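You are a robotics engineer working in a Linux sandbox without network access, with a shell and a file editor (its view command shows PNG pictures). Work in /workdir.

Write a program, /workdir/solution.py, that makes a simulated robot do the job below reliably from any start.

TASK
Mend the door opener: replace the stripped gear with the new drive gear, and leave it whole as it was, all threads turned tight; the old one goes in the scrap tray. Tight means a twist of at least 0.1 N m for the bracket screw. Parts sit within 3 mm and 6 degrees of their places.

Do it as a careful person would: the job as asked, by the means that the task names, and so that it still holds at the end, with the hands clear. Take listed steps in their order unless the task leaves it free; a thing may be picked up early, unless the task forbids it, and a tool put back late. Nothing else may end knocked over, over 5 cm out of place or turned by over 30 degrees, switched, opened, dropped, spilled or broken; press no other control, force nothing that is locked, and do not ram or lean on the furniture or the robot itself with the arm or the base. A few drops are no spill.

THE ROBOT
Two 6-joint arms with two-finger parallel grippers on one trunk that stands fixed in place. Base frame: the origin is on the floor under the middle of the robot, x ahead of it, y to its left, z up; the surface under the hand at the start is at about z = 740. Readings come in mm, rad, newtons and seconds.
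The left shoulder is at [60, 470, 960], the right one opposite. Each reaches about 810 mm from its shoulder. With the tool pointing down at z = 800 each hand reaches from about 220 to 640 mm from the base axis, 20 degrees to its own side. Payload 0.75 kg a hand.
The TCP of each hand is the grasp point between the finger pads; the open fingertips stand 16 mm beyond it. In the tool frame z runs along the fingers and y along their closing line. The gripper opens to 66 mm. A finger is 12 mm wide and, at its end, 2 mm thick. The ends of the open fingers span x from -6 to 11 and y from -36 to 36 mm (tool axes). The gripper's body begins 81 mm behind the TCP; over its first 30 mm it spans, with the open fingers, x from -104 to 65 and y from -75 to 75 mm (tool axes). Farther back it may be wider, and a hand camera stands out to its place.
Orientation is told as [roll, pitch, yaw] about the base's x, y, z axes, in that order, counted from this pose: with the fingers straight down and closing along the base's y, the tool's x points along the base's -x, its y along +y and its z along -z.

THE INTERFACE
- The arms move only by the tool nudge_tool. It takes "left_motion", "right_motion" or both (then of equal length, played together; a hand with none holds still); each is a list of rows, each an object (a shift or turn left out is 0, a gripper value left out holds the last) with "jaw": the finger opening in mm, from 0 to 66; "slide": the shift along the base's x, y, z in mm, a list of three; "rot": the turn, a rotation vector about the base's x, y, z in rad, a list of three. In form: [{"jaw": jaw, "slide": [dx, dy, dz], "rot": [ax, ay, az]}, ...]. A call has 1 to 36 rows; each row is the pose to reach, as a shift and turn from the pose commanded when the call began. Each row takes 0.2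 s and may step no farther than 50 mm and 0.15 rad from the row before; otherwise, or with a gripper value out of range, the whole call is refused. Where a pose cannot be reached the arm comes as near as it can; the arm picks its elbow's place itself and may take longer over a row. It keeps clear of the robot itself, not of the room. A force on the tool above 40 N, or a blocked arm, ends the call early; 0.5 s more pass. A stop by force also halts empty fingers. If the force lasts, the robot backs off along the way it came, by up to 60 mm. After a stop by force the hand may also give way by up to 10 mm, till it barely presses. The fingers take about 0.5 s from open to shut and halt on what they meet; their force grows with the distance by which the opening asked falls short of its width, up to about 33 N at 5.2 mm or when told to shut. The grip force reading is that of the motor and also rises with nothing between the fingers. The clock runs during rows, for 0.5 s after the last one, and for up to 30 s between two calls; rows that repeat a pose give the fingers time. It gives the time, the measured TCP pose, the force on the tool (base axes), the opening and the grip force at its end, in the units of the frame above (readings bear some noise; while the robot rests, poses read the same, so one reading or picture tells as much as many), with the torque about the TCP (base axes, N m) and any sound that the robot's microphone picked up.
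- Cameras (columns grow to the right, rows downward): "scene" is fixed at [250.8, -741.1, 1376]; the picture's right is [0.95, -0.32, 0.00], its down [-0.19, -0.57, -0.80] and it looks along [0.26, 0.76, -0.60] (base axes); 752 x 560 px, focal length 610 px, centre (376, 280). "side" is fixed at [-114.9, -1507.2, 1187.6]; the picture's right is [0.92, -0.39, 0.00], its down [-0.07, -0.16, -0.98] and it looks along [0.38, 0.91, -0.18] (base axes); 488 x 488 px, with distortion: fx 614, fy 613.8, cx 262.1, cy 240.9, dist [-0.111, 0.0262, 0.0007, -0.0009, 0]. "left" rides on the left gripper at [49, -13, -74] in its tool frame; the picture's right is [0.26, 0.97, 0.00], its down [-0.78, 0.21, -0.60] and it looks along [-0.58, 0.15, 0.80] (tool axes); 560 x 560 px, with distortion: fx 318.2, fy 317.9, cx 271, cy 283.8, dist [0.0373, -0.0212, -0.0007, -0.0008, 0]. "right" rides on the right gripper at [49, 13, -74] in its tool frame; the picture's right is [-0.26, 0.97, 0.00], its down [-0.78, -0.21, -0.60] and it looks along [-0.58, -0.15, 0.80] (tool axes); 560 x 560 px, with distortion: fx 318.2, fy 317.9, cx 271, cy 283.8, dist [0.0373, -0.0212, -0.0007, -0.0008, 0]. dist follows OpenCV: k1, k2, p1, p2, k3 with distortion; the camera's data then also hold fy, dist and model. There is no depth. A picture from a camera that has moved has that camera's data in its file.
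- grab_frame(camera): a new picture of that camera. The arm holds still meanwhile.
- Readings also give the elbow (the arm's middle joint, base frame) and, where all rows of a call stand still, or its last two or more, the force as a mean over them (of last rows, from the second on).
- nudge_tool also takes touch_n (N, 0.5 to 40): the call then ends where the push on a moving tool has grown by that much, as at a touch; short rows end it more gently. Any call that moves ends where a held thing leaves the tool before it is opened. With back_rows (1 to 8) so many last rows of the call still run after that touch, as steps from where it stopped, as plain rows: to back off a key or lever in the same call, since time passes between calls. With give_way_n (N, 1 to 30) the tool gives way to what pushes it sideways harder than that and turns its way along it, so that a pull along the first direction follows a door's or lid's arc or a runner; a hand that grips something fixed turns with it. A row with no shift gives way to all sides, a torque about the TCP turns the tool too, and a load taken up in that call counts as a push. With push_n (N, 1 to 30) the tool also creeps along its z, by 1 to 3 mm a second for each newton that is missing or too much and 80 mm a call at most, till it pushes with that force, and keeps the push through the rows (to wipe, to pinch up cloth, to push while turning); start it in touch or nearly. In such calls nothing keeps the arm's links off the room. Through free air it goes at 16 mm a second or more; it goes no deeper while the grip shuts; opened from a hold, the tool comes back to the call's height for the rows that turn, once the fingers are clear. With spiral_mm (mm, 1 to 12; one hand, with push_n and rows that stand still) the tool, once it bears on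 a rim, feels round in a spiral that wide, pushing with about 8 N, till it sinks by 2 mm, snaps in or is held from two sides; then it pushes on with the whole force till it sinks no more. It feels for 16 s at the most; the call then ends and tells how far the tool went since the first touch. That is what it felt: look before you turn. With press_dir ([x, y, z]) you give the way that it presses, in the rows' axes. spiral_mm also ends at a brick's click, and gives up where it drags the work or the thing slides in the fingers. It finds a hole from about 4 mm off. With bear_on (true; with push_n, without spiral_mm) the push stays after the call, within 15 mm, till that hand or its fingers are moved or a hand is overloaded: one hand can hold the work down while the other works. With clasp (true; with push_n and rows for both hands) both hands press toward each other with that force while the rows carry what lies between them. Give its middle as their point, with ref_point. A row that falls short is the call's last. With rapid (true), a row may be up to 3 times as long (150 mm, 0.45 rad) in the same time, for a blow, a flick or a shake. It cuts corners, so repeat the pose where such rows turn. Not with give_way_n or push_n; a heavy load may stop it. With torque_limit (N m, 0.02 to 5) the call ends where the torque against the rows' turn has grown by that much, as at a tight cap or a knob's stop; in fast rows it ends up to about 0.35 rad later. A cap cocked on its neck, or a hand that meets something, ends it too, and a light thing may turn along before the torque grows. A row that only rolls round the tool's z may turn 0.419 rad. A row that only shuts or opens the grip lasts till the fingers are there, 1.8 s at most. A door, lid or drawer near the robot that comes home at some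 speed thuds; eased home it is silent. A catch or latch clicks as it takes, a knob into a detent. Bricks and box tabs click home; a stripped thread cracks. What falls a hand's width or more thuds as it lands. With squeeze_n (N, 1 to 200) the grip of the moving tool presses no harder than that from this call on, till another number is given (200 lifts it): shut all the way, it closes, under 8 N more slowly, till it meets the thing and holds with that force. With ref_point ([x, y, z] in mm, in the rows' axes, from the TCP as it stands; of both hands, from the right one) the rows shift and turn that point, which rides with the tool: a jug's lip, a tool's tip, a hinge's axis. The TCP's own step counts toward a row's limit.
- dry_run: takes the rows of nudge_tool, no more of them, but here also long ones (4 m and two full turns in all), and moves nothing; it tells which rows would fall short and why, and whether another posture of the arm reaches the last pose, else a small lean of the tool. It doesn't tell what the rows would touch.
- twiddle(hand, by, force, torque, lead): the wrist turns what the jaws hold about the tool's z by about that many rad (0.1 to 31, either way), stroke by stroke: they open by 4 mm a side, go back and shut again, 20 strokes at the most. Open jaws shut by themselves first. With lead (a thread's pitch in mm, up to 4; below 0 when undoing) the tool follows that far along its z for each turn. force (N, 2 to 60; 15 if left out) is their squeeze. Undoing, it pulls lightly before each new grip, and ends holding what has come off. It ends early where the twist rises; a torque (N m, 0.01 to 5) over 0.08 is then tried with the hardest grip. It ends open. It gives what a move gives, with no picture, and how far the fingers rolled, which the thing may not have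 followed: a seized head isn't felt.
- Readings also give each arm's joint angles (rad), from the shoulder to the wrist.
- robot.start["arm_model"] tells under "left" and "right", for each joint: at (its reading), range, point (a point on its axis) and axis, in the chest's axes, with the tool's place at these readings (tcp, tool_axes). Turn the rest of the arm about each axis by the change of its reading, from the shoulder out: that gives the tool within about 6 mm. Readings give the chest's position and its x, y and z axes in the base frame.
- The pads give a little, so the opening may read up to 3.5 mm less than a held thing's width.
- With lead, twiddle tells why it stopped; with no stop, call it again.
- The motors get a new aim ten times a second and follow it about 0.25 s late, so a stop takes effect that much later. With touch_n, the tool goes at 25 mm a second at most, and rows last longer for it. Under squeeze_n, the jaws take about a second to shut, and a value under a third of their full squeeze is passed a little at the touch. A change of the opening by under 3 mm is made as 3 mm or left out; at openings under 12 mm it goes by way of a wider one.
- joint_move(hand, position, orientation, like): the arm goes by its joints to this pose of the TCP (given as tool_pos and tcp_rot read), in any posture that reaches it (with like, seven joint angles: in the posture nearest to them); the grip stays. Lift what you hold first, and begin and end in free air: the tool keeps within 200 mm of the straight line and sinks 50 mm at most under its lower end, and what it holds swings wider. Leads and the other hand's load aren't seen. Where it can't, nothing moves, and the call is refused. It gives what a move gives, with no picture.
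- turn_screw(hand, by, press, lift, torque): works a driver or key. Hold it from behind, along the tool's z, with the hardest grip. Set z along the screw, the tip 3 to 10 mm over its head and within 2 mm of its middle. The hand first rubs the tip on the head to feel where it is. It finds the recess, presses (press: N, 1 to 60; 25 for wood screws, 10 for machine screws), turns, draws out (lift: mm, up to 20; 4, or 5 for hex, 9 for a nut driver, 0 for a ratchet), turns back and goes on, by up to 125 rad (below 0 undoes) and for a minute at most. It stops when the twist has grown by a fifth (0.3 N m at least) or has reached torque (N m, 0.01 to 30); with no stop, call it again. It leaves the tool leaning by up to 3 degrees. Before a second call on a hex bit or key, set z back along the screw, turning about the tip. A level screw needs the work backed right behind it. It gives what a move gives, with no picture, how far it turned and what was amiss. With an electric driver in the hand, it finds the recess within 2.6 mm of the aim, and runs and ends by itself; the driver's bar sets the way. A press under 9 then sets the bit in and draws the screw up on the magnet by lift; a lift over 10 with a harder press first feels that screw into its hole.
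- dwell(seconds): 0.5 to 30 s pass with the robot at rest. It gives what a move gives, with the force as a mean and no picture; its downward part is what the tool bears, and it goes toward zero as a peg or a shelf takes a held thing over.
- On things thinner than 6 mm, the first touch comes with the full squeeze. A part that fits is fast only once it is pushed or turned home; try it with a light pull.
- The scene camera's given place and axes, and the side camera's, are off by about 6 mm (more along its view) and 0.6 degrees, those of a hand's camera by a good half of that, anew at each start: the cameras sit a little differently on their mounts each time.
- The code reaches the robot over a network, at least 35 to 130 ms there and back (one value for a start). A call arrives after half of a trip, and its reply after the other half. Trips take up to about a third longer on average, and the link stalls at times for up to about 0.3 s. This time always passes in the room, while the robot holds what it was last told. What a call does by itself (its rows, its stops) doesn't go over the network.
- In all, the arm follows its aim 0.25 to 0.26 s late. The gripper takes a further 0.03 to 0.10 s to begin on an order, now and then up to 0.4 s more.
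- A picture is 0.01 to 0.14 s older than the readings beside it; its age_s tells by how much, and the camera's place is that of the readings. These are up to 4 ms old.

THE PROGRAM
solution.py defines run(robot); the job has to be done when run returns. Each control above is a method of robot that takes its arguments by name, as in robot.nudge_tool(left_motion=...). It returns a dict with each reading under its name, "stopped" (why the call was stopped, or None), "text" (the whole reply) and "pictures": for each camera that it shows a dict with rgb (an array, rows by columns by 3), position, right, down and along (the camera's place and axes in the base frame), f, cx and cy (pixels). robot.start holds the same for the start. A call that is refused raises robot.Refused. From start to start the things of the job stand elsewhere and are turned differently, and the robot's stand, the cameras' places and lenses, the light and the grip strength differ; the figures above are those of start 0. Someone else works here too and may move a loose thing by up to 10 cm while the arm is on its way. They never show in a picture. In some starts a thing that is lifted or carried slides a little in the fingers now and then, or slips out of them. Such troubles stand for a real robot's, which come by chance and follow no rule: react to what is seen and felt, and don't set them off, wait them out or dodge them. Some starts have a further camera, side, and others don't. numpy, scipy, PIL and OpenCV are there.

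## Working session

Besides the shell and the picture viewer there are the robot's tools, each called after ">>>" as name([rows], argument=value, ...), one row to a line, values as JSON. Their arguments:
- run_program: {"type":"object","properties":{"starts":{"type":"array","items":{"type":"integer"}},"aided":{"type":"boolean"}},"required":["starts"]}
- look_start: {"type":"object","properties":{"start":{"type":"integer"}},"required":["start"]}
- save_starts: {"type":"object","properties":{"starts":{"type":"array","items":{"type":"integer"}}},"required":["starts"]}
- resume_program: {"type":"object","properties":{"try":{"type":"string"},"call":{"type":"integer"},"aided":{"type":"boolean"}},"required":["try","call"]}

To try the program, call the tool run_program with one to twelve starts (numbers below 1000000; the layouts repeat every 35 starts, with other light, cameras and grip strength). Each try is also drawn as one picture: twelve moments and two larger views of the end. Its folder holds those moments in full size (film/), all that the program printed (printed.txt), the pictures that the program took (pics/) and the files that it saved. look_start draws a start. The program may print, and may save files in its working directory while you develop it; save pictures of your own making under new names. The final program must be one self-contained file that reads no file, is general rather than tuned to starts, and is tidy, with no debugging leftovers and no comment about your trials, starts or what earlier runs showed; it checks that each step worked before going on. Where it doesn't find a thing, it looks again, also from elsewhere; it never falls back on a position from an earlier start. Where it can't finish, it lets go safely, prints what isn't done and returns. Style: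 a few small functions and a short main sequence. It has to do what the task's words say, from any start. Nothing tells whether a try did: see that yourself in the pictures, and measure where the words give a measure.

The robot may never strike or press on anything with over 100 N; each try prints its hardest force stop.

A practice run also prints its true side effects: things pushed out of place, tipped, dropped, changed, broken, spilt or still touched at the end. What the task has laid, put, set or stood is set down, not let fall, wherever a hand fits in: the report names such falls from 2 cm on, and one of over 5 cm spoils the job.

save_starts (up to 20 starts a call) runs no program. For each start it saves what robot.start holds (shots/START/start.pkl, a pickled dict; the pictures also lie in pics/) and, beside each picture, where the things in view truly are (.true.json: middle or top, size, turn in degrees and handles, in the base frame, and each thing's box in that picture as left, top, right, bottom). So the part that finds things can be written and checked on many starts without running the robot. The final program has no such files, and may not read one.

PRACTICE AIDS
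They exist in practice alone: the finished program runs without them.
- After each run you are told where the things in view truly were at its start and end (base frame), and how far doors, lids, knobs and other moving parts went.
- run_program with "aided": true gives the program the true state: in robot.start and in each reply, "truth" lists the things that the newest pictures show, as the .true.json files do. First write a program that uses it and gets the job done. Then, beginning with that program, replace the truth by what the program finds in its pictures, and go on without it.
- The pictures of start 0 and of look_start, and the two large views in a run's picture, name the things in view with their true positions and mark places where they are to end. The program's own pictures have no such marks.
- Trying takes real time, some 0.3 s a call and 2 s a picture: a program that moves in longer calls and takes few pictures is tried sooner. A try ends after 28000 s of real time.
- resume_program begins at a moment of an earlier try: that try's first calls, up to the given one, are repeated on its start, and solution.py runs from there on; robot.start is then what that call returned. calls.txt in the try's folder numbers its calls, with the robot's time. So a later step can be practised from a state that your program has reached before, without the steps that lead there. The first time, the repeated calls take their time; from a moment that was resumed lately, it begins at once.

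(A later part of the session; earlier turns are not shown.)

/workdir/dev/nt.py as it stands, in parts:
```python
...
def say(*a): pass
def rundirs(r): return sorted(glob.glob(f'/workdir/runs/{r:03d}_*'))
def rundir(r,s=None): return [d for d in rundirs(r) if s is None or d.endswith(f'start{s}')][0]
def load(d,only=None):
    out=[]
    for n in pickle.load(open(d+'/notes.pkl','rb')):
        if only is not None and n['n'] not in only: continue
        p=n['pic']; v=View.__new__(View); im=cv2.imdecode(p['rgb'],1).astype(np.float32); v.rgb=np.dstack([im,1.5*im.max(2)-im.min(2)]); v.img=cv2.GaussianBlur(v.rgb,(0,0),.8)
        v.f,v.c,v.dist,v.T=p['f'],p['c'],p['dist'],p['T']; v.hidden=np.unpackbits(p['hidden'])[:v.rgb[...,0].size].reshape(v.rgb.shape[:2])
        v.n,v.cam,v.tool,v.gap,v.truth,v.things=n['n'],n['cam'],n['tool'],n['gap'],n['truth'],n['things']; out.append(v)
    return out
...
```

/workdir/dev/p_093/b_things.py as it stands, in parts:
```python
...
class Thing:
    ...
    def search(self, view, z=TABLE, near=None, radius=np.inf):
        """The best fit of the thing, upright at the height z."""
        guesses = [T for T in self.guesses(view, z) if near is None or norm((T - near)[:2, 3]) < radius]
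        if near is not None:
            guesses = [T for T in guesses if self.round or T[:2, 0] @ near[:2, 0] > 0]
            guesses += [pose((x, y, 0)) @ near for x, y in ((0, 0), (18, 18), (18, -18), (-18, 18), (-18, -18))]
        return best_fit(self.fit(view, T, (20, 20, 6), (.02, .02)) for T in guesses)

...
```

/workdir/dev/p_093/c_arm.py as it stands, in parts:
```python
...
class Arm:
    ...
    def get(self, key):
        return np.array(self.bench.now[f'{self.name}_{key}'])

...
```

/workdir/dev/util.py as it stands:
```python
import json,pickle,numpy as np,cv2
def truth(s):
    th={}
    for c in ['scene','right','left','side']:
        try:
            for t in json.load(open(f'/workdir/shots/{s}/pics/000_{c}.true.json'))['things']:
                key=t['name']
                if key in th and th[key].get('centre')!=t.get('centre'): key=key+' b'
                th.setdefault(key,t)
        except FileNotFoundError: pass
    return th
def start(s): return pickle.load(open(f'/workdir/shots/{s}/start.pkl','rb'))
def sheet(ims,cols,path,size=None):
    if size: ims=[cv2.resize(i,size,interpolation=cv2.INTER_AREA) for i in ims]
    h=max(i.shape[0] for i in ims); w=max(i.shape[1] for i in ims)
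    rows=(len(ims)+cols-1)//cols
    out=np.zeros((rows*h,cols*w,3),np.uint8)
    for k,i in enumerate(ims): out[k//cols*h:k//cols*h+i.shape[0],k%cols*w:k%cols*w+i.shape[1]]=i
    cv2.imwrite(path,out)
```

```bash
cd /workdir/runs; awk '/## /{on=($4==6)} on' 093_start438/say.txt | grep -v "  land \[" | cut -c1-200 | head -90;  awk '/## /{on=($4==4)} on' 093_start434/say.txt | grep -v "  land \[" | cut -c1-200 | head -50
```

```text
 350   599 ## 6 put the stripped gear in the tray
 350   599 choose stripped gear right cost 25.11 tilt 8.02 [408.   8. 774.] 0.73 12 [ 586. -235.  744.] -0.00 60
 351   601   route left [272. 111. 809.] [] [ 300.  400. 1060.]
 352   606   route right [ 298. -402. 1067.] [] [408.   8. 891.]
 356   613   locate right [0.26 0.75 0.14] [ 0.1  -0.   -0.16] 0.71 [0.34 0.48 0.24]
 356   613 spot on shaft stripped gear [-0.32 -0.03  0.06] [ 0.04 -0.02  0.  ] 0.79
 356   613    * stripped gear [400.0, 10.0, 789.0] -90.00 0
 359   619 pinched stripped gear [ 1.04  0.03 -1.18] 28.9 [-0.9 -1.   6.9]
 360   621    ease [ -0.12  -0.68 -94.7 ] [ 3.3  4.8 -6.9]
 361   624    ease [  0.1   -0.72 -88.22] [ 3.8  4.8 -4.1]
 362   626    ease [  0.52  -0.58 -79.51] [ 7.4 11.  -3.1]
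 363   628    ease [ -0.29  -0.11 -70.21] [ 3.9  4.8 -2.7]
 364   630    ease [ -0.28  -0.44 -61.92] [ 2.2  0.7 -4. ]
 365   632    ease [  0.27  -0.93 -54.73] [ 5.3  7.6 -4.3]
 366   634    ease [ -0.51  -0.63 -48.22] [ 3.7  4.6 -3. ]
 367   636    ease [  0.11  -0.09 -38.78] [10.4 13.1 -0.6]
 368   638    ease [ -0.28  -0.66 -29.52] [-0.5  0.3 -3.9]
 369   640    ease [ -0.93  -0.6  -23.71] [ 3.8  3.8 -3.5]
 370   642    ease [  0.4    0.03 -14.77] [ 6.4 10.2 -1.8]
 371   644    ease [ 0.08 -0.51 -2.7 ] [-0.7  0.1 -2.8]
 371   644   route right [408.   8. 902.] [] [ 554. -162.  941.]
 372   648 peek [ 1.44 79.57  6.05] -0.90
 374   650   locate right [-0. -0.  0.] [-0. -0.  0.] 0.00 [2.23 2.76 1.26]
 374   650 spot scrap tray [ -8.25 -19.08  -4.3 ] [-0.04  0.   -0.23] 0.81
 374   650    * scrap tray inside None -28.00 None
 374   650    * scrap tray [581.0, -247.0, 754.0] -118.00 0
 374   650 MISSED the scrap tray has moved
 374   650 choose stripped gear right cost 7.00 tilt 8.02 [ 578. -254.  740.] -0.00 60
 374   650   route right [ 554. -162.  935.] [] [ 508. -164.  933.]
 375   653 peek [ 28.35 108.51   3.49] -0.87
 377   654   locate right [ 0.28 -1.01 -0.7 ] [-0.21  0.    0.02] 1.00 [0.91 0.88 1.79]
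 377   654 spot scrap tray [ 3.51 -4.87 -4.8 ] [-0.08 -0.   -0.12] 0.72
 377   654    * scrap tray inside None -28.00 None
 377   654    * scrap tray [581.0, -247.0, 754.0] -118.00 0
 377   654   route right [ 511. -165.  929.] [] [ 582. -259.  802.]
 380   659   locate right [-0. -0.  0.] [ 0. -0. -0.] 0.00 [1.54 2.19 2.55]
 380   659 in hand stripped gear [-0.69 -0.05  0.03] [ 0.05 -1.32 -0.01] 0.90 at [ 579.23 -259.54  767.41] 28.9
 380   659    * stripped gear [569.0, -258.0, 782.0] -162.00 0
 382   662    ease [ 0.42  0.65 18.68] [0.6 0.1 1.8]
 383   664    ease [2.23 1.1  9.44] [-0.6 -0.5  9.8]
 384   666    ease [5.64 2.53 9.44] [-6.6 -2.4 16.3]
 384   666 pressed [5.64 2.53 9.44] [-6.6 -2.4 16.3]
 384   666    * stripped gear [576.0, -255.0, 759.0] -162.00 0
 387   669   locate right [-0. -0.  0.] [ 0.  0. -0.] 0.00 [1.54 2.2  2.53]
 387   669 in hand stripped gear [ 0.01 -0.   -0.55] [ 0.07  0.06 -0.01] 0.95 at [ 580.91 -258.74  768.71] 28.9
 387   669    * stripped gear [571.0, -257.0, 783.0] -162.00 1
 387   669 MISSED the stripped gear does not go down
 387   669   route right [ 581. -259.  799.] [] [ 344.  -43. 1030.]
 390   675   locate right [-0.01  0.87  0.96] [ 0.25 -0.03 -0.05] 0.73 [1.52 1.14 1.91]
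 390   675 choose stripped gear right cost 7.00 tilt 8.02 [ 581. -259.  735.] 0.00 60
 390   675   route right [ 344.  -41. 1029.] [] [ 534. -219.  928.]
 391   680 peek [30.53 55.39  1.87] -0.86
 393   681   locate right [-0. -0.  0.] [ 0.  0. -0.] 0.00 [3.2  3.89 2.7 ]
 393   681 spot scrap tray [16.43 -5.44 -0.28] [-0.03 -0.   -0.01] 0.73
 393   681    * scrap tray inside None -28.00 None
 393   681    * scrap tray [581.0, -247.0, 754.0] -118.00 0
 393   681   route right [ 533. -219.  926.] [] [ 598. -264.  802.]
 396   686   locate right [-0. -0.  0.] [ 0. -0. -0.] 0.00 [3.21 5.2  3.12]
 396   686 in hand stripped gear [ 0.22 -0.02  0.34] [ 0.05  0.74 -0.  ] 0.95 at [ 596.28 -264.5   768.24] 28.9
 396   686    * stripped gear [586.0, -264.0, 781.0] -163.00 2
 397   688    ease [ 0.79  0.38 19.48] [1.2 0.3 1.8]
 398   690    ease [ 2.99  1.19 11.26] [-1.  -0.6  8.9]
 399   692    ease [ 6.11  2.54 11.06] [-6.3 -3.  14.9]
 399   692 pressed [ 6.11  2.54 11.06] [-6.3 -3.  14.9]
 399   692    * stripped gear [593.0, -261.0, 759.0] -162.00 0
 402   695   locate right [-0. -0.  0.] [ 0. -0. -0.] 0.00 [3.25 5.21 3.13]
 402   695 in hand stripped gear [ 0.21 -0.02  0.13] [ 0.01  0.61 -0.  ] 0.87 at [ 597.61 -264.94  767.03] 28.9
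 402   695    * stripped gear [587.0, -264.0, 780.0] -163.00 2
 402   695 MISSED the stripped gear does not go down
 402   695 free spot stripped gear 19.95 [270. -64. 740.]
 402   695 choose stripped gear right cost 7.00 tilt 8.02 [270. -64. 740.] 0.00 16
 402   695   route right [ 598. -265.  798.] [array([ 598., -265.,  806.]), array([ 439., -167.,  856.]), array([ 419., -155.,  856.]), array([280., -70., 810.])] [270. -63. 802.]
 409   706   locate right [-2.74  0.54  0.1 ] [-0.18 -0.22  0.41] 0.56 [0.65 0.43 1.13]
 409   706 in hand stripped gear [0.1  0.02 0.05] [ 0.01  0.25 -0.  ] 0.89 at [266.35 -64.76 771.36] 28.9
 409   706    * stripped gear [259.0, -62.0, 787.0] -122.00 2
 411   709    ease [ 0.49 -1.06 15.41] [-2.1 -3.8  2. ]
 412   711    ease [-0.07 -0.41  1.69] [-1.3 -2.3  2.2]
 414   713 pressed [ 0.86  0.89 -0.58] [-2.6 -4.6  7.5]
 414   713    * stripped gear [263.0, -60.0, 755.0] -122.00 0
 418   718   locate right [ 0.32 -0.19  0.2 ] [ 0.05  0.05 -0.14] 0.62 [0.46 0.34 0.83]
 418   718 spot stripped gear [ 8.46 -3.73  0.1 ] [0.02 0.   0.  ] 0.88
 418   718    * stripped gear [271.0, -65.0, 755.0] -122.00 0
 418   718 choose stripped gear right cost 3.78 tilt 0.00 [278. -68. 740.] -0.00 31 [ 598. -264.  735.] -0.00 61
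 419   720   route right [271. -61. 812.] [] [279. -66. 812.]
 422   723   locate right [-0.19 -0.15  0.02] [-0.05  0.17 -0.07] 0.64 [0.43 0.32 0.82]
 422   723 spot stripped gear [-0.64 -0.52  0.81] [0.08 0.03 0.  ] 0.94
 422   723    * stripped gear [271.0, -65.0, 755.0] -122.00 0
 427   730 pinched stripped gear [ 0.22 -0.54  1.02] 28.9 [-2.1 -5.7  1.2]
 428   732    ease [ -0.13  -0.79 -18.77] [ 1.5  2.4 -4.4]
 429   734    ease [-0.58 -0.87 -4.26] [-0.8  0.6 -5.2]
 201   317 ## 4 undo the right screw
 202   318   route left [453. 103. 863.] [] [ 300.  400. 1060.]
 203   324   route right [ 298. -402. 1065.] [] [454.  -8. 859.]
 207   331   locate right [ 1.61 -2.31 -0.87] [ 0.15  0.06 -0.05] 0.96 [0.21 0.15 0.23]
 212   336   locate right [-0.24 -0.03 -0.04] [0.12 0.16 0.1 ] 0.93 [0.14 0.1  0.16]
 212   336   head [-0.04 -0.16  0.76] 1.00 True
 212   336    * bracket screw [450.0, 118.0, 817.0] -105.00 0
 212   336    * bracket screw [450.0, 2.0, 811.0] -90.00 0
 215   339   locate right [ 0.02 -0.43 -0.13] [-0.13 -0.02 -0.17] 0.87 [0.15 0.15 0.32]
 215   339   head [-0.27 -0.21  0.51] 0.94 True
 215   339    * bracket screw [450.0, 118.0, 817.0] -105.00 0
 215   339    * bracket screw [450.0, 2.0, 811.0] -90.00 0
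 222   349     landed [-0.28  1.48  1.8 ] [ 8.1 10.4 -0.2] 2
 224   352 STOPPED stopped in row 8 (right hand): the held thing left the tool; the commanded pose is now the measured one [448.02  -4.89 834.31] 0.0
 225   353   stroke [0.45 0.97 1.81] [-6.56  4.25  0.72] [4.1 5.8 1.5] 0.0
 232   366   locate right [-0.03  0.31  0.22] [0.1  0.04 0.13] 0.92 [0.13 0.1  0.17]
 232   366   head [-0.07 -0.16  0.93] 0.94 True
 232   366    * bracket screw [450.0, 118.0, 817.0] -105.00 0
 232   366    * bracket screw [450.0, 2.0, 811.0] -89.00 0
 235   370   locate right [ 0.15 -0.47  0.03] [-0.07 -0.02 -0.07] 0.83 [0.14 0.19 0.31]
 235   370   head [-0.32 -0.3   0.83] 1.00 True
 235   370    * bracket screw [450.0, 118.0, 817.0] -105.00 0
 235   370    * bracket screw [450.0, 2.0, 811.0] -89.00 0
 240   377     landed [-0.4   0.02  1.61] [ 4.3  6.1 -2.1] 0
 242   380 STOPPED stopped in row 9 (right hand): the force on the tool passed its limit at 40 N (the readings are from after the stop); the commanded pose is now the measured one [443.88  -9.05 833.0
 243   381   stroke [ 0.04 -0.39  1.84] [-11.03  -0.66   1.12] [-7.  -9.6  0.8] 0.0
 250   389   locate right [-0.3   0.51  0.02] [0.08 0.01 0.06] 0.76 [0.21 0.14 0.19]
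 250   389   head [-0.03 -0.19  0.95] 1.00 True
 250   389    * bracket screw [450.0, 118.0, 817.0] -105.00 0
 250   389    * bracket screw [450.0, 2.0, 811.0] -81.00 0
 253   393   locate right [ 0.66 -0.35  0.4 ] [-0.03 -0.   -0.12] 0.72 [0.16 0.2  0.39]
 253   393   head [-0.   -0.28  1.1 ] 1.00 True
 253   393    * bracket screw [450.0, 118.0, 817.0] -105.00 0
 253   393    * bracket screw [450.0, 2.0, 811.0] -81.00 0
 258   400     landed [-0.42 -0.11  1.17] [ 8.6 10.8 -0.9] 0
 260   405   stroke [ 0.09 -0.5   1.25] [0.15 0.01 1.99] [5.1 6.  0.3] 9.4
 265   414     landed [-0.3  -0.66  0.84] [-2.  -3.   6.9] 0
 267   419   stroke [ 0.53 -0.44  1.04] [0.33 0.1  0.99] [-4.9 -6.2  8.4] 9.5
 273   430     landed [-0.36 -0.31  1.  ] [-5.9 -5.8  3.1] 1
 275   435   stroke [ 0.6  -0.34  1.01] [0.25 0.05 0.92] [-0.7 -0.8 11.2] 9.5
 281   445     landed [ 0.57 -0.61  1.09] [-5.6 -6.5  2.5] 1
 283   450   stroke [ 0.55 -0.36  1.01] [0.47 0.33 0.93] [-4.5 -5.8  6.6] 9.5
 288   456   locate right [-0.3   0.2  -0.36] [0.06 0.17 0.11] 0.84 [0.14 0.15 0.19]
 288   456   head [ 0.26 -0.02  4.16] 1.00 True
 288   456    * bracket screw [450.0, 118.0, 817.0] -105.00 0
 288   456    * bracket screw [450.0, 2.0, 815.0] 102.00 0
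 291   460   locate right [ 0.16 -0.9   0.03] [-0.11  0.02 -0.15] 0.99 [0.17 0.16 0.31]
 291   460   head [ 0.12 -0.43  4.62] 1.00 True
 291   460    * bracket screw [450.0, 118.0, 817.0] -105.00 0
 291   460    * bracket screw [450.0, 2.0, 815.0] 102.00 0
```

```bash
cd /workdir/dev; cat > m4.py <<'EOF'
import pickle,glob,sys,numpy as np,re
from nt import rundir
r,s,a,b=map(int,sys.argv[1:5]); 
L=pickle.load(open(rundir(r,s)+'/log.pkl','rb'))
for c,name,kw,rep in L:
    if a<=c<=b and name=='nudge_tool':
        h='left' if 'left_motion' in kw else 'right'
        rows=kw[h+'_motion']
        sc=[(t['centre'],t['yaw'],t['tilt']) for t in rep.get('truth',[]) if t['name']=='bracket screw']
        p=np.array(rep[h+'_tool_pos'])
        sc=sorted(sc,key=lambda t:abs(t[0][1]-p[1]))[:1]
        print(c,len(rows),'jaw',rows[-1].get('jaw'),kw.get('squeeze_n'),'rot',np.round(rows[-1].get('rot',[0,0,0])[2],2),'w %.2f'%rep[h+'_joint angles'][6],p,rep[h+'_finger_gap'],rep[h+'_gripper_force'],rep[h+'_ft_force'],rep[h+'_moment'][2],sc)
EOF
python3 m4.py 93 439 621 663 | cut -c1-220; python3 m4.py 93 440 697 710 | cut -c1-220
```

```text
621 3 jaw 0 14 rot 0.0 w 2.76 [447.1   4.9 831.1] 9.8 15.5 [-6.9, 8.5, -0.4] -0.04 [([450.0, 2.0, 814.0], -170.0, 0)]
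622 15 jaw None None rot 0.71 w -2.79 [444.8   3.1 830.2] 9.8 15.6 [1.4, -3.8, 7.8] 0.02 [([450.0, 2.0, 813.0], -129.0, 0)]
623 1 jaw 21 None rot 0.0 w -2.80 [444.2   0.9 830.3] 20.8 0.1 [-0.6, -0.7, 4.8] 0.01 [([450.0, 2.0, 813.0], -129.0, 0)]
624 2 jaw None None rot -0.03 w -2.82 [442.3   2.9 841.4] 20.8 0.1 [-0.3, -1.4, -3.8] 0.03 [([450.0, 2.0, 813.0], -129.0, 0)]
625 16 jaw None None rot -0.65 w 2.79 [445.7   3.7 845.3] 20.8 0.1 [2.6, -5.0, -2.3] 0.03 [([450.0, 2.0, 813.0], -129.0, 0)]
626 2 jaw None None rot -0.02 w 2.77 [446.5   5.4 836.9] 20.8 0.0 [-8.5, 11.2, -0.1] 0.0 [([450.0, 2.0, 813.0], -129.0, 0)]
627 3 jaw None None rot 0.0 w 2.77 [446.8   5.4 835. ] 20.8 0.0 [-8.5, 10.1, -0.8] -0.02 [([450.0, 2.0, 813.0], -129.0, 0)]
628 6 jaw None None rot 0.0 w 2.77 [447.8   3.9 830.4] 20.8 0.0 [-7.8, 9.8, 2.9] 0.0 [([450.0, 2.0, 813.0], -129.0, 0)]
629 3 jaw 0 14 rot 0.0 w 2.77 [447.8   3.3 830.3] 9.9 17.6 [-8.9, 9.2, 1.5] 0.0 [([450.0, 2.0, 813.0], -129.0, 0)]
630 15 jaw None None rot 0.71 w -2.80 [445.2   3.1 830. ] 9.8 17.1 [-5.0, 5.5, 7.1] 0.05 [([450.0, 2.0, 812.0], -45.0, 0)]
631 1 jaw 21 None rot 0.0 w -2.81 [444.7   0.1 830.7] 20.8 0.1 [0.7, -2.4, 5.3] 0.02 [([450.0, 2.0, 812.0], -45.0, 0)]
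632 2 jaw None None rot -0.04 w -2.83 [446.1   2.3 845. ] 20.8 0.1 [10.8, -13.3, -1.0] 0.01 [([450.0, 2.0, 812.0], -45.0, 0)]
633 16 jaw None None rot -0.64 w 2.79 [446.3   5.  844.9] 20.8 0.0 [4.2, -4.1, -2.9] 0.0 [([450.0, 2.0, 812.0], -45.0, 0)]
634 2 jaw None None rot -0.03 w 2.76 [447.4   5.6 837.1] 20.8 0.0 [-8.9, 10.6, 0.5] -0.03 [([450.0, 2.0, 812.0], -45.0, 0)]
635 3 jaw None None rot 0.0 w 2.76 [447.3   5.9 835.1] 20.8 0.0 [-7.2, 8.5, 1.0] 0.02 [([450.0, 2.0, 812.0], -45.0, 0)]
636 3 jaw None None rot 0.0 w 2.76 [446.3   5.1 834. ] 20.8 0.2 [-5.3, 6.9, 1.3] -0.01 [([450.0, 2.0, 812.0], -45.0, 0)]
637 6 jaw None None rot -0.0 w 2.76 [447.2   3.8 830.3] 20.8 0.1 [-6.5, 8.1, 2.7] -0.01 [([450.0, 2.0, 812.0], -45.0, 0)]
638 3 jaw 0 9 rot 0.0 w 2.76 [447.9   3.7 830.1] 10.2 6.0 [-0.6, 0.9, 4.5] 0.01 [([450.0, 2.0, 812.0], -44.0, 0)]
639 5 jaw None None rot -1.37 w 1.39 [446.8  -0.8 830.4] 10.2 6.3 [-1.6, 0.2, 13.3] 0.1 [([450.0, 2.0, 812.0], -70.0, 0)]
640 2 jaw 21 None rot 0.0 w 1.38 [448.2  -2.6 831.4] 21.3 0.2 [-8.5, 10.2, 4.9] 0.03 [([450.0, 2.0, 812.0], -70.0, 0)]
641 2 jaw None None rot 0.01 w 1.38 [447.9  -2.2 839.5] 21.1 0.1 [3.3, -3.3, -3.2] 0.04 [([450.0, 2.0, 812.0], -70.0, 0)]
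642 1 jaw 30 None rot 0.0 w 1.38 [448.5  -2.9 842.5] 30.1 0.1 [3.0, -3.3, -3.6] -0.06 [([450.0, 2.0, 812.0], -70.0, 0)]
643 2 jaw None None rot -0.02 w 1.35 [450.3   2.1 854.3] 30.1 0.0 [9.7, -13.8, -1.4] -0.02 [([450.0, 2.0, 812.0], -70.0, 0)]
644 2 jaw None None rot -0.05 w 1.30 [450.7   4.5 854.6] 30.1 0.1 [3.4, -4.7, -2.7] -0.01 [([450.0, 2.0, 812.0], -70.0, 0)]
647 8 jaw None None rot -2.55 w -1.30 [447.9  -0.1 857.1] 30.1 0.1 [10.4, -12.3, -0.8] -0.01 [([450.0, 2.0, 812.0], -70.0, 0)]
650 1 jaw 21 None rot 0.0 w -1.31 [447.7  -0.2 856.8] 21.3 0.0 [10.2, -12.6, -0.7] 0.02 [([450.0, 2.0, 812.0], -70.0, 0)]
651 2 jaw None None rot -0.04 w -1.33 [444.5  -0.  846.2] 21.3 0.0 [-6.1, 7.8, 0.6] 0.03 [([450.0, 2.0, 812.0], -70.0, 0)]
652 12 jaw None None rot -2.13 w 2.79 [446.3   3.4 843.4] 21.3 0.1 [-6.2, 7.9, -0.1] -0.03 [([450.0, 2.0, 812.0], -70.0, 0)]
653 2 jaw None None rot -0.03 w 2.76 [448.8   4.6 837.4] 21.3 0.1 [10.8, -13.0, -1.0] 0.02 [([450.0, 2.0, 812.0], -70.0, 0)]
654 3 jaw None None rot 0.0 w 2.76 [448.5   4.7 837. ] 21.3 0.1 [9.2, -11.1, -0.6] 0.03 [([450.0, 2.0, 812.0], -70.0, 0)]
655 3 jaw None None rot 0.0 w 2.76 [446.3   5.2 833.6] 21.3 0.1 [1.8, -2.7, -2.2] -0.02 [([450.0, 2.0, 812.0], -70.0, 0)]
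656 3 jaw None None rot -0.0 w 2.76 [446.5   4.5 834.4] 21.3 0.1 [-1.7, 2.8, -3.4] -0.02 [([450.0, 2.0, 812.0], -70.0, 0)]
657 6 jaw None None rot -0.0 w 2.76 [448.    2.9 833.8] 21.3 0.0 [4.9, -6.4, 0.3] 0.0 [([450.0, 2.0, 812.0], -70.0, 0)]
658 3 jaw None None rot 0.0 w 2.76 [448.    2.9 833.9] 21.3 0.1 [2.4, -2.2, -0.9] -0.03 [([450.0, 2.0, 812.0], -70.0, 0)]
659 6 jaw None None rot -0.0 w 2.76 [447.3   3.7 834. ] 21.3 0.1 [-4.3, 3.6, 0.1] -0.01 [([450.0, 2.0, 812.0], -70.0, 0)]
660 6 jaw None None rot -0.0 w 2.76 [447.5   4.2 830.4] 21.3 0.1 [-8.6, 9.9, 0.2] 0.01 [([450.0, 2.0, 812.0], -70.0, 0)]
661 3 jaw 0 9 rot 0.0 w 2.76 [447.9   3.1 830.2] 10.3 5.3 [5.8, -7.8, 5.8] -0.03 [([450.0, 2.0, 812.0], -70.0, 0)]
662 5 jaw None None rot -1.37 w 1.38 [447.7   0.1 830.5] 10.3 6.1 [-8.0, 8.2, 7.3] 0.03 [([450.0, 2.0, 812.0], -111.0, 0)]
663 2 jaw 21 None rot 0.0 w 1.37 [448.8  -2.  831.4] 21.4 0.6 [3.4, -4.1, 8.2] 0.05 [([450.0, 2.0, 812.0], -111.0, 0)]
697 6 jaw None None rot -0.0 w 2.77 [451.   20.2 834.5] 22.6 0.1 [6.6, -7.8, 0.1] 0.01 [([450.0, 18.0, 814.0], 108.0, 0)]
698 3 jaw 0 14 rot 0.0 w 2.77 [450.3  19.6 834.6] 9.9 14.7 [7.9, -10.4, 1.1] 0.03 [([450.0, 18.0, 814.0], 109.0, 0)]
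699 15 jaw None None rot 0.71 w -2.80 [448.4  20.6 833.6] 9.3 13.2 [-1.4, 1.5, 6.8] 0.04 [([450.0, 18.0, 813.0], 175.0, 0)]
700 1 jaw 21 None rot 0.0 w -2.80 [449.7  18.3 833.7] 21.4 0.1 [4.3, -4.8, 1.1] 0.02 [([450.0, 18.0, 813.0], 175.0, 0)]
701 2 jaw None None rot -0.02 w -2.82 [445.   21.1 840.4] 21.4 0.1 [1.3, -1.3, -4.0] 0.04 [([450.0, 18.0, 813.0], 175.0, 0)]
702 16 jaw None None rot -0.66 w 2.79 [448.5  20.5 847.7] 21.4 0.1 [0.0, -0.5, -2.7] 0.02 [([450.0, 18.0, 813.0], 175.0, 0)]
703 2 jaw None None rot -0.02 w 2.78 [449.7  20.9 840.6] 21.4 0.0 [0.9, -1.6, 2.8] -0.02 [([450.0, 18.0, 813.0], 175.0, 0)]
704 3 jaw None None rot -0.0 w 2.77 [449.7  21.8 834.9] 21.4 0.1 [-5.2, 5.4, 1.0] 0.0 [([450.0, 18.0, 813.0], 175.0, 0)]
705 3 jaw None None rot -0.0 w 2.77 [449.7  21.8 834.7] 21.4 0.2 [-5.2, 5.2, 0.5] -0.02 [([450.0, 18.0, 813.0], 175.0, 0)]
706 6 jaw None None rot -0.0 w 2.77 [449.6  22.  831.7] 21.4 0.2 [-6.0, 6.4, 2.3] -0.01 [([450.0, 18.0, 813.0], 175.0, 0)]
707 3 jaw 0 9 rot 0.0 w 2.77 [450.   20.3 831.4] 9.9 15.0 [5.4, -6.9, 7.9] 0.03 [([450.0, 18.0, 813.0], 176.0, 0)]
708 5 jaw None None rot -1.39 w 1.40 [450.4  19.2 831.5] 9.9 15.0 [0.0, -1.2, 13.6] 0.06 [([450.0, 18.0, 813.0], 108.0, 0)]
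709 2 jaw 21 None rot 0.0 w 1.38 [451.9  16.3 832.2] 21.1 0.8 [-6.3, 5.8, 5.6] -0.03 [([450.0, 18.0, 813.0], 108.0, 0)]
710 2 jaw None None rot -0.01 w 1.38 [450.9  18.  840.7] 20.8 0.1 [7.1, -8.4, -2.6] 0.0 [([450.0, 18.0, 813.0], 108.0, 0)]
```

```bash
cd /workdir/dev; cat > m5.py <<'EOF'
import pickle,glob,sys,numpy as np,re
from nt import rundirs
rows=[]
for r in map(int,sys.argv[1:]):
  for d in rundirs(r):
    L={c:(name,kw,rep) for c,name,kw,rep in pickle.load(open(d+'/log.pkl','rb'))}
    step=None
    for l in open(d+'/say.txt'):
        m=re.search(r'## (\d+) ',l)
        if m: step=int(m.group(1))
        m=re.search(r'^\s*(\d+).*stroke \[(.*?)\] \[(.*?)\] \[(.*?)\] (\S+)',l)
        if m and step in (9,10):
            c=int(m.group(1)); name,kw,rep=L[c]
            if name!='nudge_tool': continue
            h='left' if 'left_motion' in kw else 'right'
            if len(kw[h+'_motion'])>8: continue
            def sc(rep):
                p=rep[h+'_tool_pos']; return sorted([(abs(t['centre'][1]-p[1]),t['centre'][2],t['yaw']) for t in rep['truth'] if t['name']=='bracket screw'])[0]
            a,b=sc(L[c-1][2]),sc(rep)
            dr=np.array(m.group(3).split(),float); f=np.array(m.group(4).split(),float)
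            rows.append((round(np.linalg.norm(dr[:2]),1),b[1],int((a[2]-b[2]+90)%360-90),int(b[2]),round(np.linalg.norm(f)),float(m.group(5)),rep[h+'_gripper_force'],rep[h+'_moment'][2],round(rep[h+'_joint angles'][6],1),d[-3:],c))
rows.sort()
for x in rows:
    if x[0]>2.3: print(*x)
print(len(rows), sum(x[0]<=2.3 for x in rows), [x[2] for x in rows if x[0]<=2.3])
EOF
python3 m5.py 92 93
```

```text
2.4 811.0 3 -150 12 10.2 9.1 0.11 0.1 436 745
2.4 811.0 63 -76 11 9.9 13.4 0.04 1.4 432 726
2.5 811.0 3 -108 11 10.3 7.0 0.0 -1.4 439 791
2.5 811.0 57 30 9 9.6 13.1 0.06 -1.4 420 692
2.5 811.0 63 -102 15 10.3 10.1 0.07 1.4 437 754
2.5 811.0 77 -47 15 9.6 14.0 0.04 -2.8 420 693
2.5 812.0 60 -32 11 10.3 11.5 0.04 -1.4 427 725
2.6 811.0 1 -121 5 10.2 8.0 -0.01 -1.4 419 722
2.6 811.0 2 -109 15 9.9 11.9 0.06 -0.0 440 604
2.6 811.0 15 -104 9 10.3 7.1 0.04 -1.5 431 760
2.7 811.0 24 -107 11 10.2 11.9 0.11 -1.4 440 603
2.7 811.0 62 -63 12 9.8 12.7 0.04 -1.4 429 616
2.7 812.0 51 142 7 10.3 5.7 0.07 -1.4 442 758
2.8 811.0 56 -80 12 9.6 15.2 0.03 -1.4 421 861
2.9 811.0 47 -108 13 10.1 14.7 0.09 1.4 429 718
2.9 811.0 49 41 11 10.3 7.7 0.1 -1.4 426 716
3.0 811.0 0 -114 12 10.0 7.3 0.01 0.0 441 745
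3.0 811.0 52 -83 11 10.2 8.1 0.07 1.4 419 720
3.0 811.0 62 -109 9 10.2 6.5 0.04 1.4 420 702
3.1 811.0 62 -38 12 10.1 10.5 0.04 -1.4 425 678
3.2 811.0 60 23 14 10.1 10.6 0.07 1.4 425 574
3.2 812.0 73 -105 13 10.3 11.2 0.09 -2.8 427 726
3.3 811.0 0 -109 13 10.2 11.8 0.05 2.8 440 606
3.3 811.0 12 -147 12 10.2 9.5 0.09 1.5 436 744
3.3 811.0 17 -129 9 10.3 6.3 0.04 -1.4 426 614
3.3 811.0 72 -100 15 10.4 8.7 0.07 1.4 423 753
3.4 811.0 54 -149 13 10.0 13.7 0.07 1.4 438 825
3.4 811.0 56 65 10 10.3 8.3 0.04 -1.4 432 715
3.5 811.0 45 -86 16 9.6 15.5 0.04 -1.4 419 601
3.5 811.0 55 56 10 10.2 10.9 0.07 -1.4 430 713
3.5 812.0 69 -157 11 10.2 6.4 0.02 -1.3 420 597
3.6 813.0 68 108 14 9.9 15.0 0.06 1.4 440 708
3.7 811.0 0 -112 9 10.2 6.6 0.06 1.4 422 761
3.7 811.0 0 156 10 10.1 9.5 0.07 -1.4 425 688
3.8 811.0 0 -114 10 9.9 16.7 0.07 1.4 431 641
3.8 812.0 46 -165 10 10.2 6.5 0.02 1.4 428 803
3.9 811.0 0 -150 9 10.2 9.1 0.05 -1.4 436 746
4.1 812.0 44 156 12 10.4 6.4 0.08 -1.4 442 648
4.2 811.0 1 -116 10 10.2 8.7 0.02 -1.4 434 780
4.2 811.0 36 62 13 10.4 8.7 0.12 1.4 441 629
4.2 812.0 41 -111 14 10.3 6.1 0.03 1.4 439 662
4.3 811.0 0 -112 11 10.1 11.8 0.08 -1.4 426 726
4.3 811.0 4 -125 18 10.1 8.3 0.08 0.0 433 714
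4.3 812.0 49 130 12 10.4 6.2 0.04 1.4 433 591
4.4 811.0 0 171 19 10.5 7.1 0.06 -1.4 424 815
4.5 811.0 1 117 8 9.3 15.7 0.07 -1.4 422 635
4.6 811.0 20 -141 16 10.0 5.8 0.06 -1.5 423 615
4.7 811.0 1 -106 8 10.1 7.1 0.05 1.4 431 762
4.8 812.0 47 -70 13 10.4 8.9 0.09 -1.4 423 721
4.9 811.0 0 -87 10 9.9 17.0 0.06 -1.4 432 610
5.0 811.0 0 -110 10 9.8 13.9 0.05 -1.4 429 720
5.2 811.0 21 -57 11 10.3 14.1 0.03 -1.4 427 639
5.4 811.0 0 -99 8 10.4 6.1 0.1 1.4 421 742
5.4 811.0 36 -93 14 10.3 7.1 0.06 -1.4 442 770
5.4 812.0 26 -70 13 10.2 6.3 0.1 1.4 439 639
5.5 811.0 0 -92 9 9.9 12.3 0.06 1.4 436 634
5.5 811.0 0 -90 9 9.4 14.9 0.05 1.4 421 863
5.6 811.0 0 -120 11 10.1 10.0 0.02 -1.4 437 756
5.6 811.0 29 -109 13 10.1 6.9 0.06 1.4 435 751
5.8 811.0 2 -134 12 10.1 13.6 0.09 1.4 429 618
6.0 811.0 1 -110 14 9.6 15.8 0.13 -1.4 440 617
6.0 811.0 1 -89 14 10.1 10.5 0.05 -1.4 438 710
6.1 811.0 1 -159 10 10.1 10.4 0.04 1.4 425 586
6.3 811.0 0 -111 9 10.1 14.2 0.07 -1.4 432 728
6.5 811.0 1 -116 12 10.1 13.4 0.07 1.4 437 634
6.6 811.0 0 -152 11 10.1 6.6 0.08 -1.4 438 827
6.8 811.0 0 -71 9 9.9 16.8 0.07 1.4 430 610
7.1 812.0 20 -126 15 9.5 10.0 0.17 1.5 427 733
7.3 811.0 0 -123 11 9.9 5.7 0.04 -1.4 420 704
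7.3 811.0 0 -80 12 9.5 10.0 0.11 -1.4 434 665
7.5 811.0 1 -118 10 9.6 15.0 0.09 -1.4 430 726
7.8 811.0 1 -122 21 8.2 18.7 0.16 -2.8 419 723
8.3 811.0 0 -150 17 9.2 14.5 0.09 1.4 428 692
8.3 811.0 2 -110 28 6.8 12.1 0.14 -2.8 439 792
8.4 812.0 21 58 15 9.9 9.9 0.09 1.4 428 660
9.1 811.0 1 -132 13 9.5 18.3 -0.01 1.4 426 616
10.3 811.0 0 -108 9 7.4 14.1 0.09 -1.4 423 755
235 158 [71, 1, 67, 70, 1, 14, 65, 67, 79, 80, 80, 80, 70, 72, 73, 79, 21, 73, 78, 79, 82, 77, 79, 76, 76, 77, 78, 79, 81, 74, 1, 4, 24, 37, 67, 70, 74, 79, 79, 81, 72, 76, 2, 6, 10, 50, 62, 69, 78, 80, 0, 2, 44, 60, 69, 75, 76, 78, 78, 79, 64, 68, 72, 76, 77, 79, 18, 53, 69, 73, 86, 61, 1, 1, 35, 60, 71, 80, 68, 68, 69, 69, 79, 3, 55, 63, 67, 69, 78, 78, 67, 74, 75, 77, 78, 72, 6, 29, 55, 69, 71, 76, 61, 79, 41, 61, 71, 74, 36, 46, 61, 76, 36, 74, 75, 70, 78, 83, 13, 57, 78, 78, 52, 53, 68, 68, 81, 51, 71, 77, 0, 0, 56, 73, 74, 2, 58, 69, 75, 53, 74, 8, 32, 57, 64, 69, 69, 74, 49, 66, 75, 54, 73, 37, 55, 65, 70, 80]
```

```bash
cd /workdir/runs; awk '/## /{on=($4==2||$4==15)} on' 093_start431/say.txt | grep -v "  land \[" | cut -c1-200 | head -90; cd ../dev; python3 - <<'EOF'
import pickle
L=pickle.load(open('/workdir/runs/093_start441/log.pkl','rb'))
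for c,n,kw,r in L:
    if c in (81,82,87,88,922,923): print(c,n,r['text'][:260].replace('\n',' | '), r['left_joint angles'], r['right_joint angles'])
EOF
```

```text
  46    80 ## 2 take off the sprocket
  46    80 free spot sprocket 17.23 [306.  -4. 740.]
  46    80 choose sprocket right cost 0.00 tilt 0.00 [455. -97. 825.] 0.00 46 [306.  -4. 740.] -0.00 48
  47    82   route right [ 342. -102.  798.] [array([ 360., -101.,  844.]), array([ 369., -100.,  858.]), array([386., -99., 880.]), array([413., -98., 900.]), array([439., -96., 905.]), array([457., 
  56    96   locate right [0.15 1.37 0.21] [-0.01 -0.17  0.1 ] 0.79 [0.2  0.26 0.26]
  56    96 spot on shaft sprocket [-0.67 -0.12  0.05] [ 0.03  0.   -0.  ] 0.82
  56    96    * chain sprocket [450.0, -90.0, 833.0] -90.00 0
  59   101 pinched sprocket [-0.55 -0.16  1.44] 22.8 [-2.4 -1.3  2.9]
  60   103    ease [ -0.93  -0.51 -41.62] [ 7.2  6.3 -1.5]
  60   103 MISSED the sprocket is not in the hand
  63   107   route right [455. -96. 886.] [] [457. -95. 908.]
  66   109   locate right [-0.2   0.01  0.37] [-0.02  0.01  0.07] 0.73 [0.21 0.31 0.23]
  66   109 spot on shaft sprocket [-0.97  0.09 -0.27] [-0.    0.03 -0.  ] 0.89
  66   109    * chain sprocket [450.0, -90.0, 833.0] -99.00 0
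  66   109   route right [456. -96. 908.] [] [ 405. -126. 1030.]
  69   113   locate right [-0.79  0.08  0.72] [ 0.33 -0.01  0.08] 0.89 [0.78 0.6  0.4 ]
  69   113 free spot sprocket 17.23 [306.  -4. 740.]
  69   113 choose sprocket right cost 0.00 tilt 0.00 [455. -97. 825.] 0.00 46 [306.  -4. 740.] -0.00 48
  70   116   route right [ 403. -125. 1033.] [] [457. -95. 886.]
  73   120   locate right [ 0.76 -0.58 -1.03] [-0.23  0.09 -0.1 ] 0.79 [0.21 0.26 0.27]
  73   120 spot on shaft sprocket [-0.87  0.2  -0.33] [ 0.02  0.03 -0.  ] 0.93
  73   120    * chain sprocket [450.0, -90.0, 833.0] -99.00 0
  77   126 pinched sprocket [ 0.12 -0.05 -0.49] 22.2 [8.2 7.7 2.6]
  78   128    ease [ -0.45  -0.1  -39.77] [ 4.7  5.8 -7. ]
  79   130    ease [ -0.23  -0.21 -29.1 ] [ 4.5  3.1 -6.7]
  80   132    ease [ -1.69  -1.88 -19.08] [ 0.7  0.8 -4.4]
  81   134    ease [-1.59 -0.82 -7.06] [ 5.   4.8 -2.5]
  82   136    ease [-1.24 -1.22  1.36] [ 5.9  4.3 -2.7]
  82   136   route right [456. -96. 897.] [array([456., -96., 905.]), array([439., -86., 909.]), array([423., -75., 905.]), array([381., -49., 876.])] [307.  -2. 792.]
  89   144   locate right [-2.93 -1.42 -1.66] [-0.23  0.32  0.01] 0.69 [0.57 0.83 0.6 ]
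  89   144 in hand sprocket [ 0.61 -0.01 -0.07] [ 0.29  1.3  -0.  ] 0.87 at [303.37  -7.96 768.4 ] 22.2
  89   144    * chain sprocket [298.0, -3.0, 777.0] -81.00 1
  92   148    ease [-0.17 -1.64 14.22] [-4.9 -8.3  0.8]
  93   150    ease [-0.24 -1.17  0.22] [-3.3 -7.4  1.7]
  95   152 pressed [ 0.79  1.08 -0.1 ] [-4.  -6.8  9.3]
  95   152    * chain sprocket [302.0, 2.0, 749.0] -80.00 0
  99   156   locate right [-0.09  0.23  0.1 ] [ 0.07  0.02 -0.03] 0.55 [0.55 0.8  0.65]
  99   156 spot sprocket [-0.63  2.63  0.32] [-0.12  0.13 -0.  ] 0.92
  99   156    * chain sprocket [300.0, 4.0, 748.0] -81.00 0
 916  1433 ## 15 put the cap back
 916  1433 choose shaft cap right cost 0.00 tilt 0.00 [ 341. -103.  739.] 0.00 21 [455. -97. 842.] 0.00 62
 917  1434   route right [460. -92. 888.] [array([460., -92., 904.]), array([451., -93., 906.]), array([415., -96., 903.]), array([379., -99., 875.]), array([ 361., -100.,  846.])] [ 343. -102.  800.]
 925  1445   locate right [-0.37 -1.07  0.06] [-0.06  0.23 -0.19] 0.48 [0.27 0.59 0.54]
 925  1445 spot shaft cap [0. 0. 0.] [0. 0. 0.] 0.00
 925  1445    * shaft cap [344.0, -41.0, 748.0] -81.00 0
 927  1447 find shaft cap [350.28 -46.49 739.76] 1.00
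 927  1447 MISSED the shaft cap is not where it was
 927  1447   route right [ 342. -103.  801.] [] [ 405. -126. 1030.]
 930  1452   locate right [0.71 0.18 0.41] [ 0.37 -0.02  0.17] 0.88 [0.85 0.59 0.4 ]
 930  1452 choose shaft cap right cost 2.83 tilt 0.00 [350. -46. 740.] -0.35 14 [455. -97. 842.] 0.00 62
 931  1453   route right [ 406. -127. 1028.] [] [352. -45. 801.]
 934  1457   locate right [-0.95 -0.2  -0.32] [-0.12  0.13  0.03] 0.53 [0.27 0.32 0.35]
 934  1457 spot shaft cap [-1.93 -0.34  0.32] [  0.02  -0.04 -90.  ] 1.00
 934  1457    * shaft cap [344.0, -41.0, 748.0] -81.00 0
 937  1462 pinched shaft cap [-0.53 -1.18 -0.39] 22.4 [-3.8 -6.3  2.6]
 938  1464    ease [ -1.05  -1.79 -22.82] [ 0.5  1.  -4.3]
 939  1466    ease [ -0.57  -1.3  -11.73] [ 0.2  0.9 -4.4]
 940  1468    ease [-0.19 -0.52 -1.27] [ 0.   1.3 -4.4]
 940  1468   route right [350. -46. 794.] [array([358., -50., 826.]), array([374., -58., 857.]), array([391., -65., 880.]), array([416., -76., 903.]), array([432., -84., 910.]), array([457., -95., 909
 949  1480   locate right [ 0.78  0.18 -0.17] [-0.17 -0.31 -0.04] 0.68 [0.27 0.25 0.2 ]
 949  1480 in hand shaft cap [-0.82 -0.09  0.59] [ 0.   -0.54  0.  ] 1.00 at [457.88 -92.79 874.05] 22.4
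 949  1480    * shaft cap [452.0, -86.0, 884.0] -70.00 1
 958  1491     landed [-0.16  0.16 -3.05] [-4.1 -3.8  0.8] 7
 959  1495    seek [0.88 0.53 0.37] [-5.  -3.9  1.2] : it sank and bears again, or is held from two sides; the com None
 962  1496   locate right [-0.12  0.12  0.1 ] [-0.04  0.01  0.03] 0.61 [0.19 0.19 0.23]
 962  1496 in hand shaft cap [ 0.6   0.05 -0.43] [ 0.01  0.67 -0.  ] 0.86 at [455.49 -96.48 842.93] 22.1
 962  1496    * shaft cap [451.0, -89.0, 853.0] -66.00 9
 970  1503 pressed [ 1.05  1.   -2.5 ] [-6.8 -7.4 17.9]
 970  1503    * shaft cap [450.0, -90.0, 851.0] -65.00 2
 974  1508   locate right [ 0.    0.09 -0.15] [-0.06 -0.   -0.  ] 0.70 [0.2  0.21 0.24]
 974  1508 spot on shaft shaft cap [-0.45 -0.48 -0.46] [0.02 0.   0.  ] 0.96
 974  1508    * shaft cap [450.0, -90.0, 851.0] -65.00 0
81 nudge_tool clock: 135.4 | left_tool_pos: [248.8, -45.0, 761.9] | left_tcp_rot: [0.056, -0.058, -1.262] | left_ft_force: [-1.4, 3.5, 2.1] | left_moment: [0.17, -0.01, -0.02] | left_finger_gap: 22.2 | left_gripper_force: 32.7 | left_joint angles: [1.239, 0.895, 0.0, 1.159, -0.063, 1.028 [1.239, 0.895, 0.0, 1.159, -0.063, 1.028, 0.01] [0.255, -0.426, 0.0, 1.983, 0.04, 1.571, 0.234]
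82 nudge_tool clock: 136.2 | left_tool_pos: [248.8, -45.0, 761.8] | left_tcp_rot: [0.056, -0.058, -1.262] | left_ft_force: [-0.4, 2.7, 1.7] | left_moment: [0.13, 0.07, 0.0] | left_finger_gap: 22.2 | left_gripper_force: 33.5 | left_joint angles: [1.239, 0.895, 0.0, 1.159, -0.063, 1.028, 0 [1.239, 0.895, 0.0, 1.159, -0.063, 1.028, 0.01] [0.255, -0.426, 0.0, 1.983, 0.04, 1.571, 0.234]
87 nudge_tool clock: 140.1 | left_tool_pos: [250.0, -47.3, 761.7] | left_tcp_rot: [0.054, -0.07, -1.262] | left_ft_force: [-0.5, 1.0, 0.4] | left_moment: [0.16, 0.01, -0.05] | left_finger_gap: 22.2 | left_gripper_force: 32.6 | left_joint angles: [1.237, 0.897, 0.0, 1.161, -0.061, 1.014,  [1.237, 0.897, 0.0, 1.161, -0.061, 1.014, 0.007] [0.255, -0.426, 0.0, 1.983, 0.04, 1.571, 0.234]
88 nudge_tool clock: 140.8 | left_tool_pos: [250.0, -47.2, 761.6] | left_tcp_rot: [0.054, -0.07, -1.262] | left_ft_force: [0.6, 0.9, 0.4] | left_moment: [0.15, 0.02, -0.02] | left_finger_gap: 22.2 | left_gripper_force: 33.1 | left_joint angles: [1.237, 0.897, 0.0, 1.161, -0.061, 1.014, 0 [1.237, 0.897, 0.0, 1.161, -0.061, 1.014, 0.007] [0.255, -0.426, 0.0, 1.983, 0.04, 1.571, 0.234]
922 nudge_tool clock: 1442.5 | left_tool_pos: [249.9, -49.3, 791.9] | left_tcp_rot: [0.063, -0.066, -1.26] | left_ft_force: [1.4, -6.9, 0.2] | left_moment: [0.16, 0.0, -0.04] | left_finger_gap: 46.2 | left_gripper_force: 0.1 | left_joint angles: [1.243, 0.853, 0.0, 1.134, -0.068, 1.087, 0 [1.243, 0.853, 0.0, 1.134, -0.068, 1.087, 0.012] [0.396, -0.218, 0.0, 2.005, 0.038, 1.349, 0.698]
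923 nudge_tool clock: 1444.2 | left_tool_pos: [249.3, -46.1, 763.6] | left_tcp_rot: [0.061, -0.052, -1.262] | left_ft_force: [-1.0, 1.5, 2.3] | left_moment: [0.13, 0.06, 0.03] | left_finger_gap: 46.2 | left_gripper_force: 0.1 | left_joint angles: [1.241, 0.901, 0.0, 1.145, -0.068, 1.044,  [1.241, 0.901, 0.0, 1.145, -0.068, 1.044, 0.012] [0.396, -0.218, 0.0, 2.005, 0.038, 1.349, 0.698]
```

```bash
cd /workdir/runs; python3 - <<'EOF'
import glob,re,numpy as np
R={}
for d in sorted(glob.glob('0[89]*_start*')):
    if int(d[:3]) not in (81,82,83,87,92,93): continue
    step=None; dz=0; 
    for l in open(d+'/say.txt'):
        m=re.search(r'## (\d+) ',l)
        if m: step=int(m.group(1)); dz=0
        m=re.search(r'spot (scrap tray|sprocket) \[(.*?)\]',l)
        if m and step in (5,6): dz+=float(m.group(2).split()[2])
        m=re.search(r'pressed \[(.*?)\]',l)
        if m and step in (1,2,5,6): R.setdefault(step,[]).append((dz,float(m.group(1).split()[2])))
for k,v in R.items():
    v=np.array(v); print(k,len(v),'dz',np.percentile(v[:,0],[0,5,25,50,75,95,100]).round(1),'res',np.percentile(v[:,1],[0,5,25,50,75,95,100]).round(1),'res w/o dz',np.percentile(v.sum(1),[0,5,25,50,75,95,100]).round(1))
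EOF
```

```text
1 71 dz [0. 0. 0. 0. 0. 0. 0.] res [-2.6 -1.9 -1.4 -1.  -0.6  0.3  1.4] res w/o dz [-2.6 -1.9 -1.4 -1.  -0.6  0.3  1.4]
2 71 dz [0. 0. 0. 0. 0. 0. 0.] res [-1.3 -0.9 -0.2  0.2  0.8  1.6  2.4] res w/o dz [-1.3 -0.9 -0.2  0.2  0.8  1.6  2.4]
5 71 dz [-2.  -1.1  0.1  0.8  1.2  2.4  2.7] res [-5.8 -3.6 -1.7 -0.8 -0.4  1.   2. ] res w/o dz [-3.5 -2.  -0.9 -0.5  0.1  0.8  1.3]
6 75 dz [-10.2  -9.4  -5.2  -3.8  -2.    0.6   0.9] res [-1.8 -0.5  2.   3.3  4.5  9.  11.8] res w/o dz [-10.   -2.2  -1.    0.    0.7   2.1   3.2]
```

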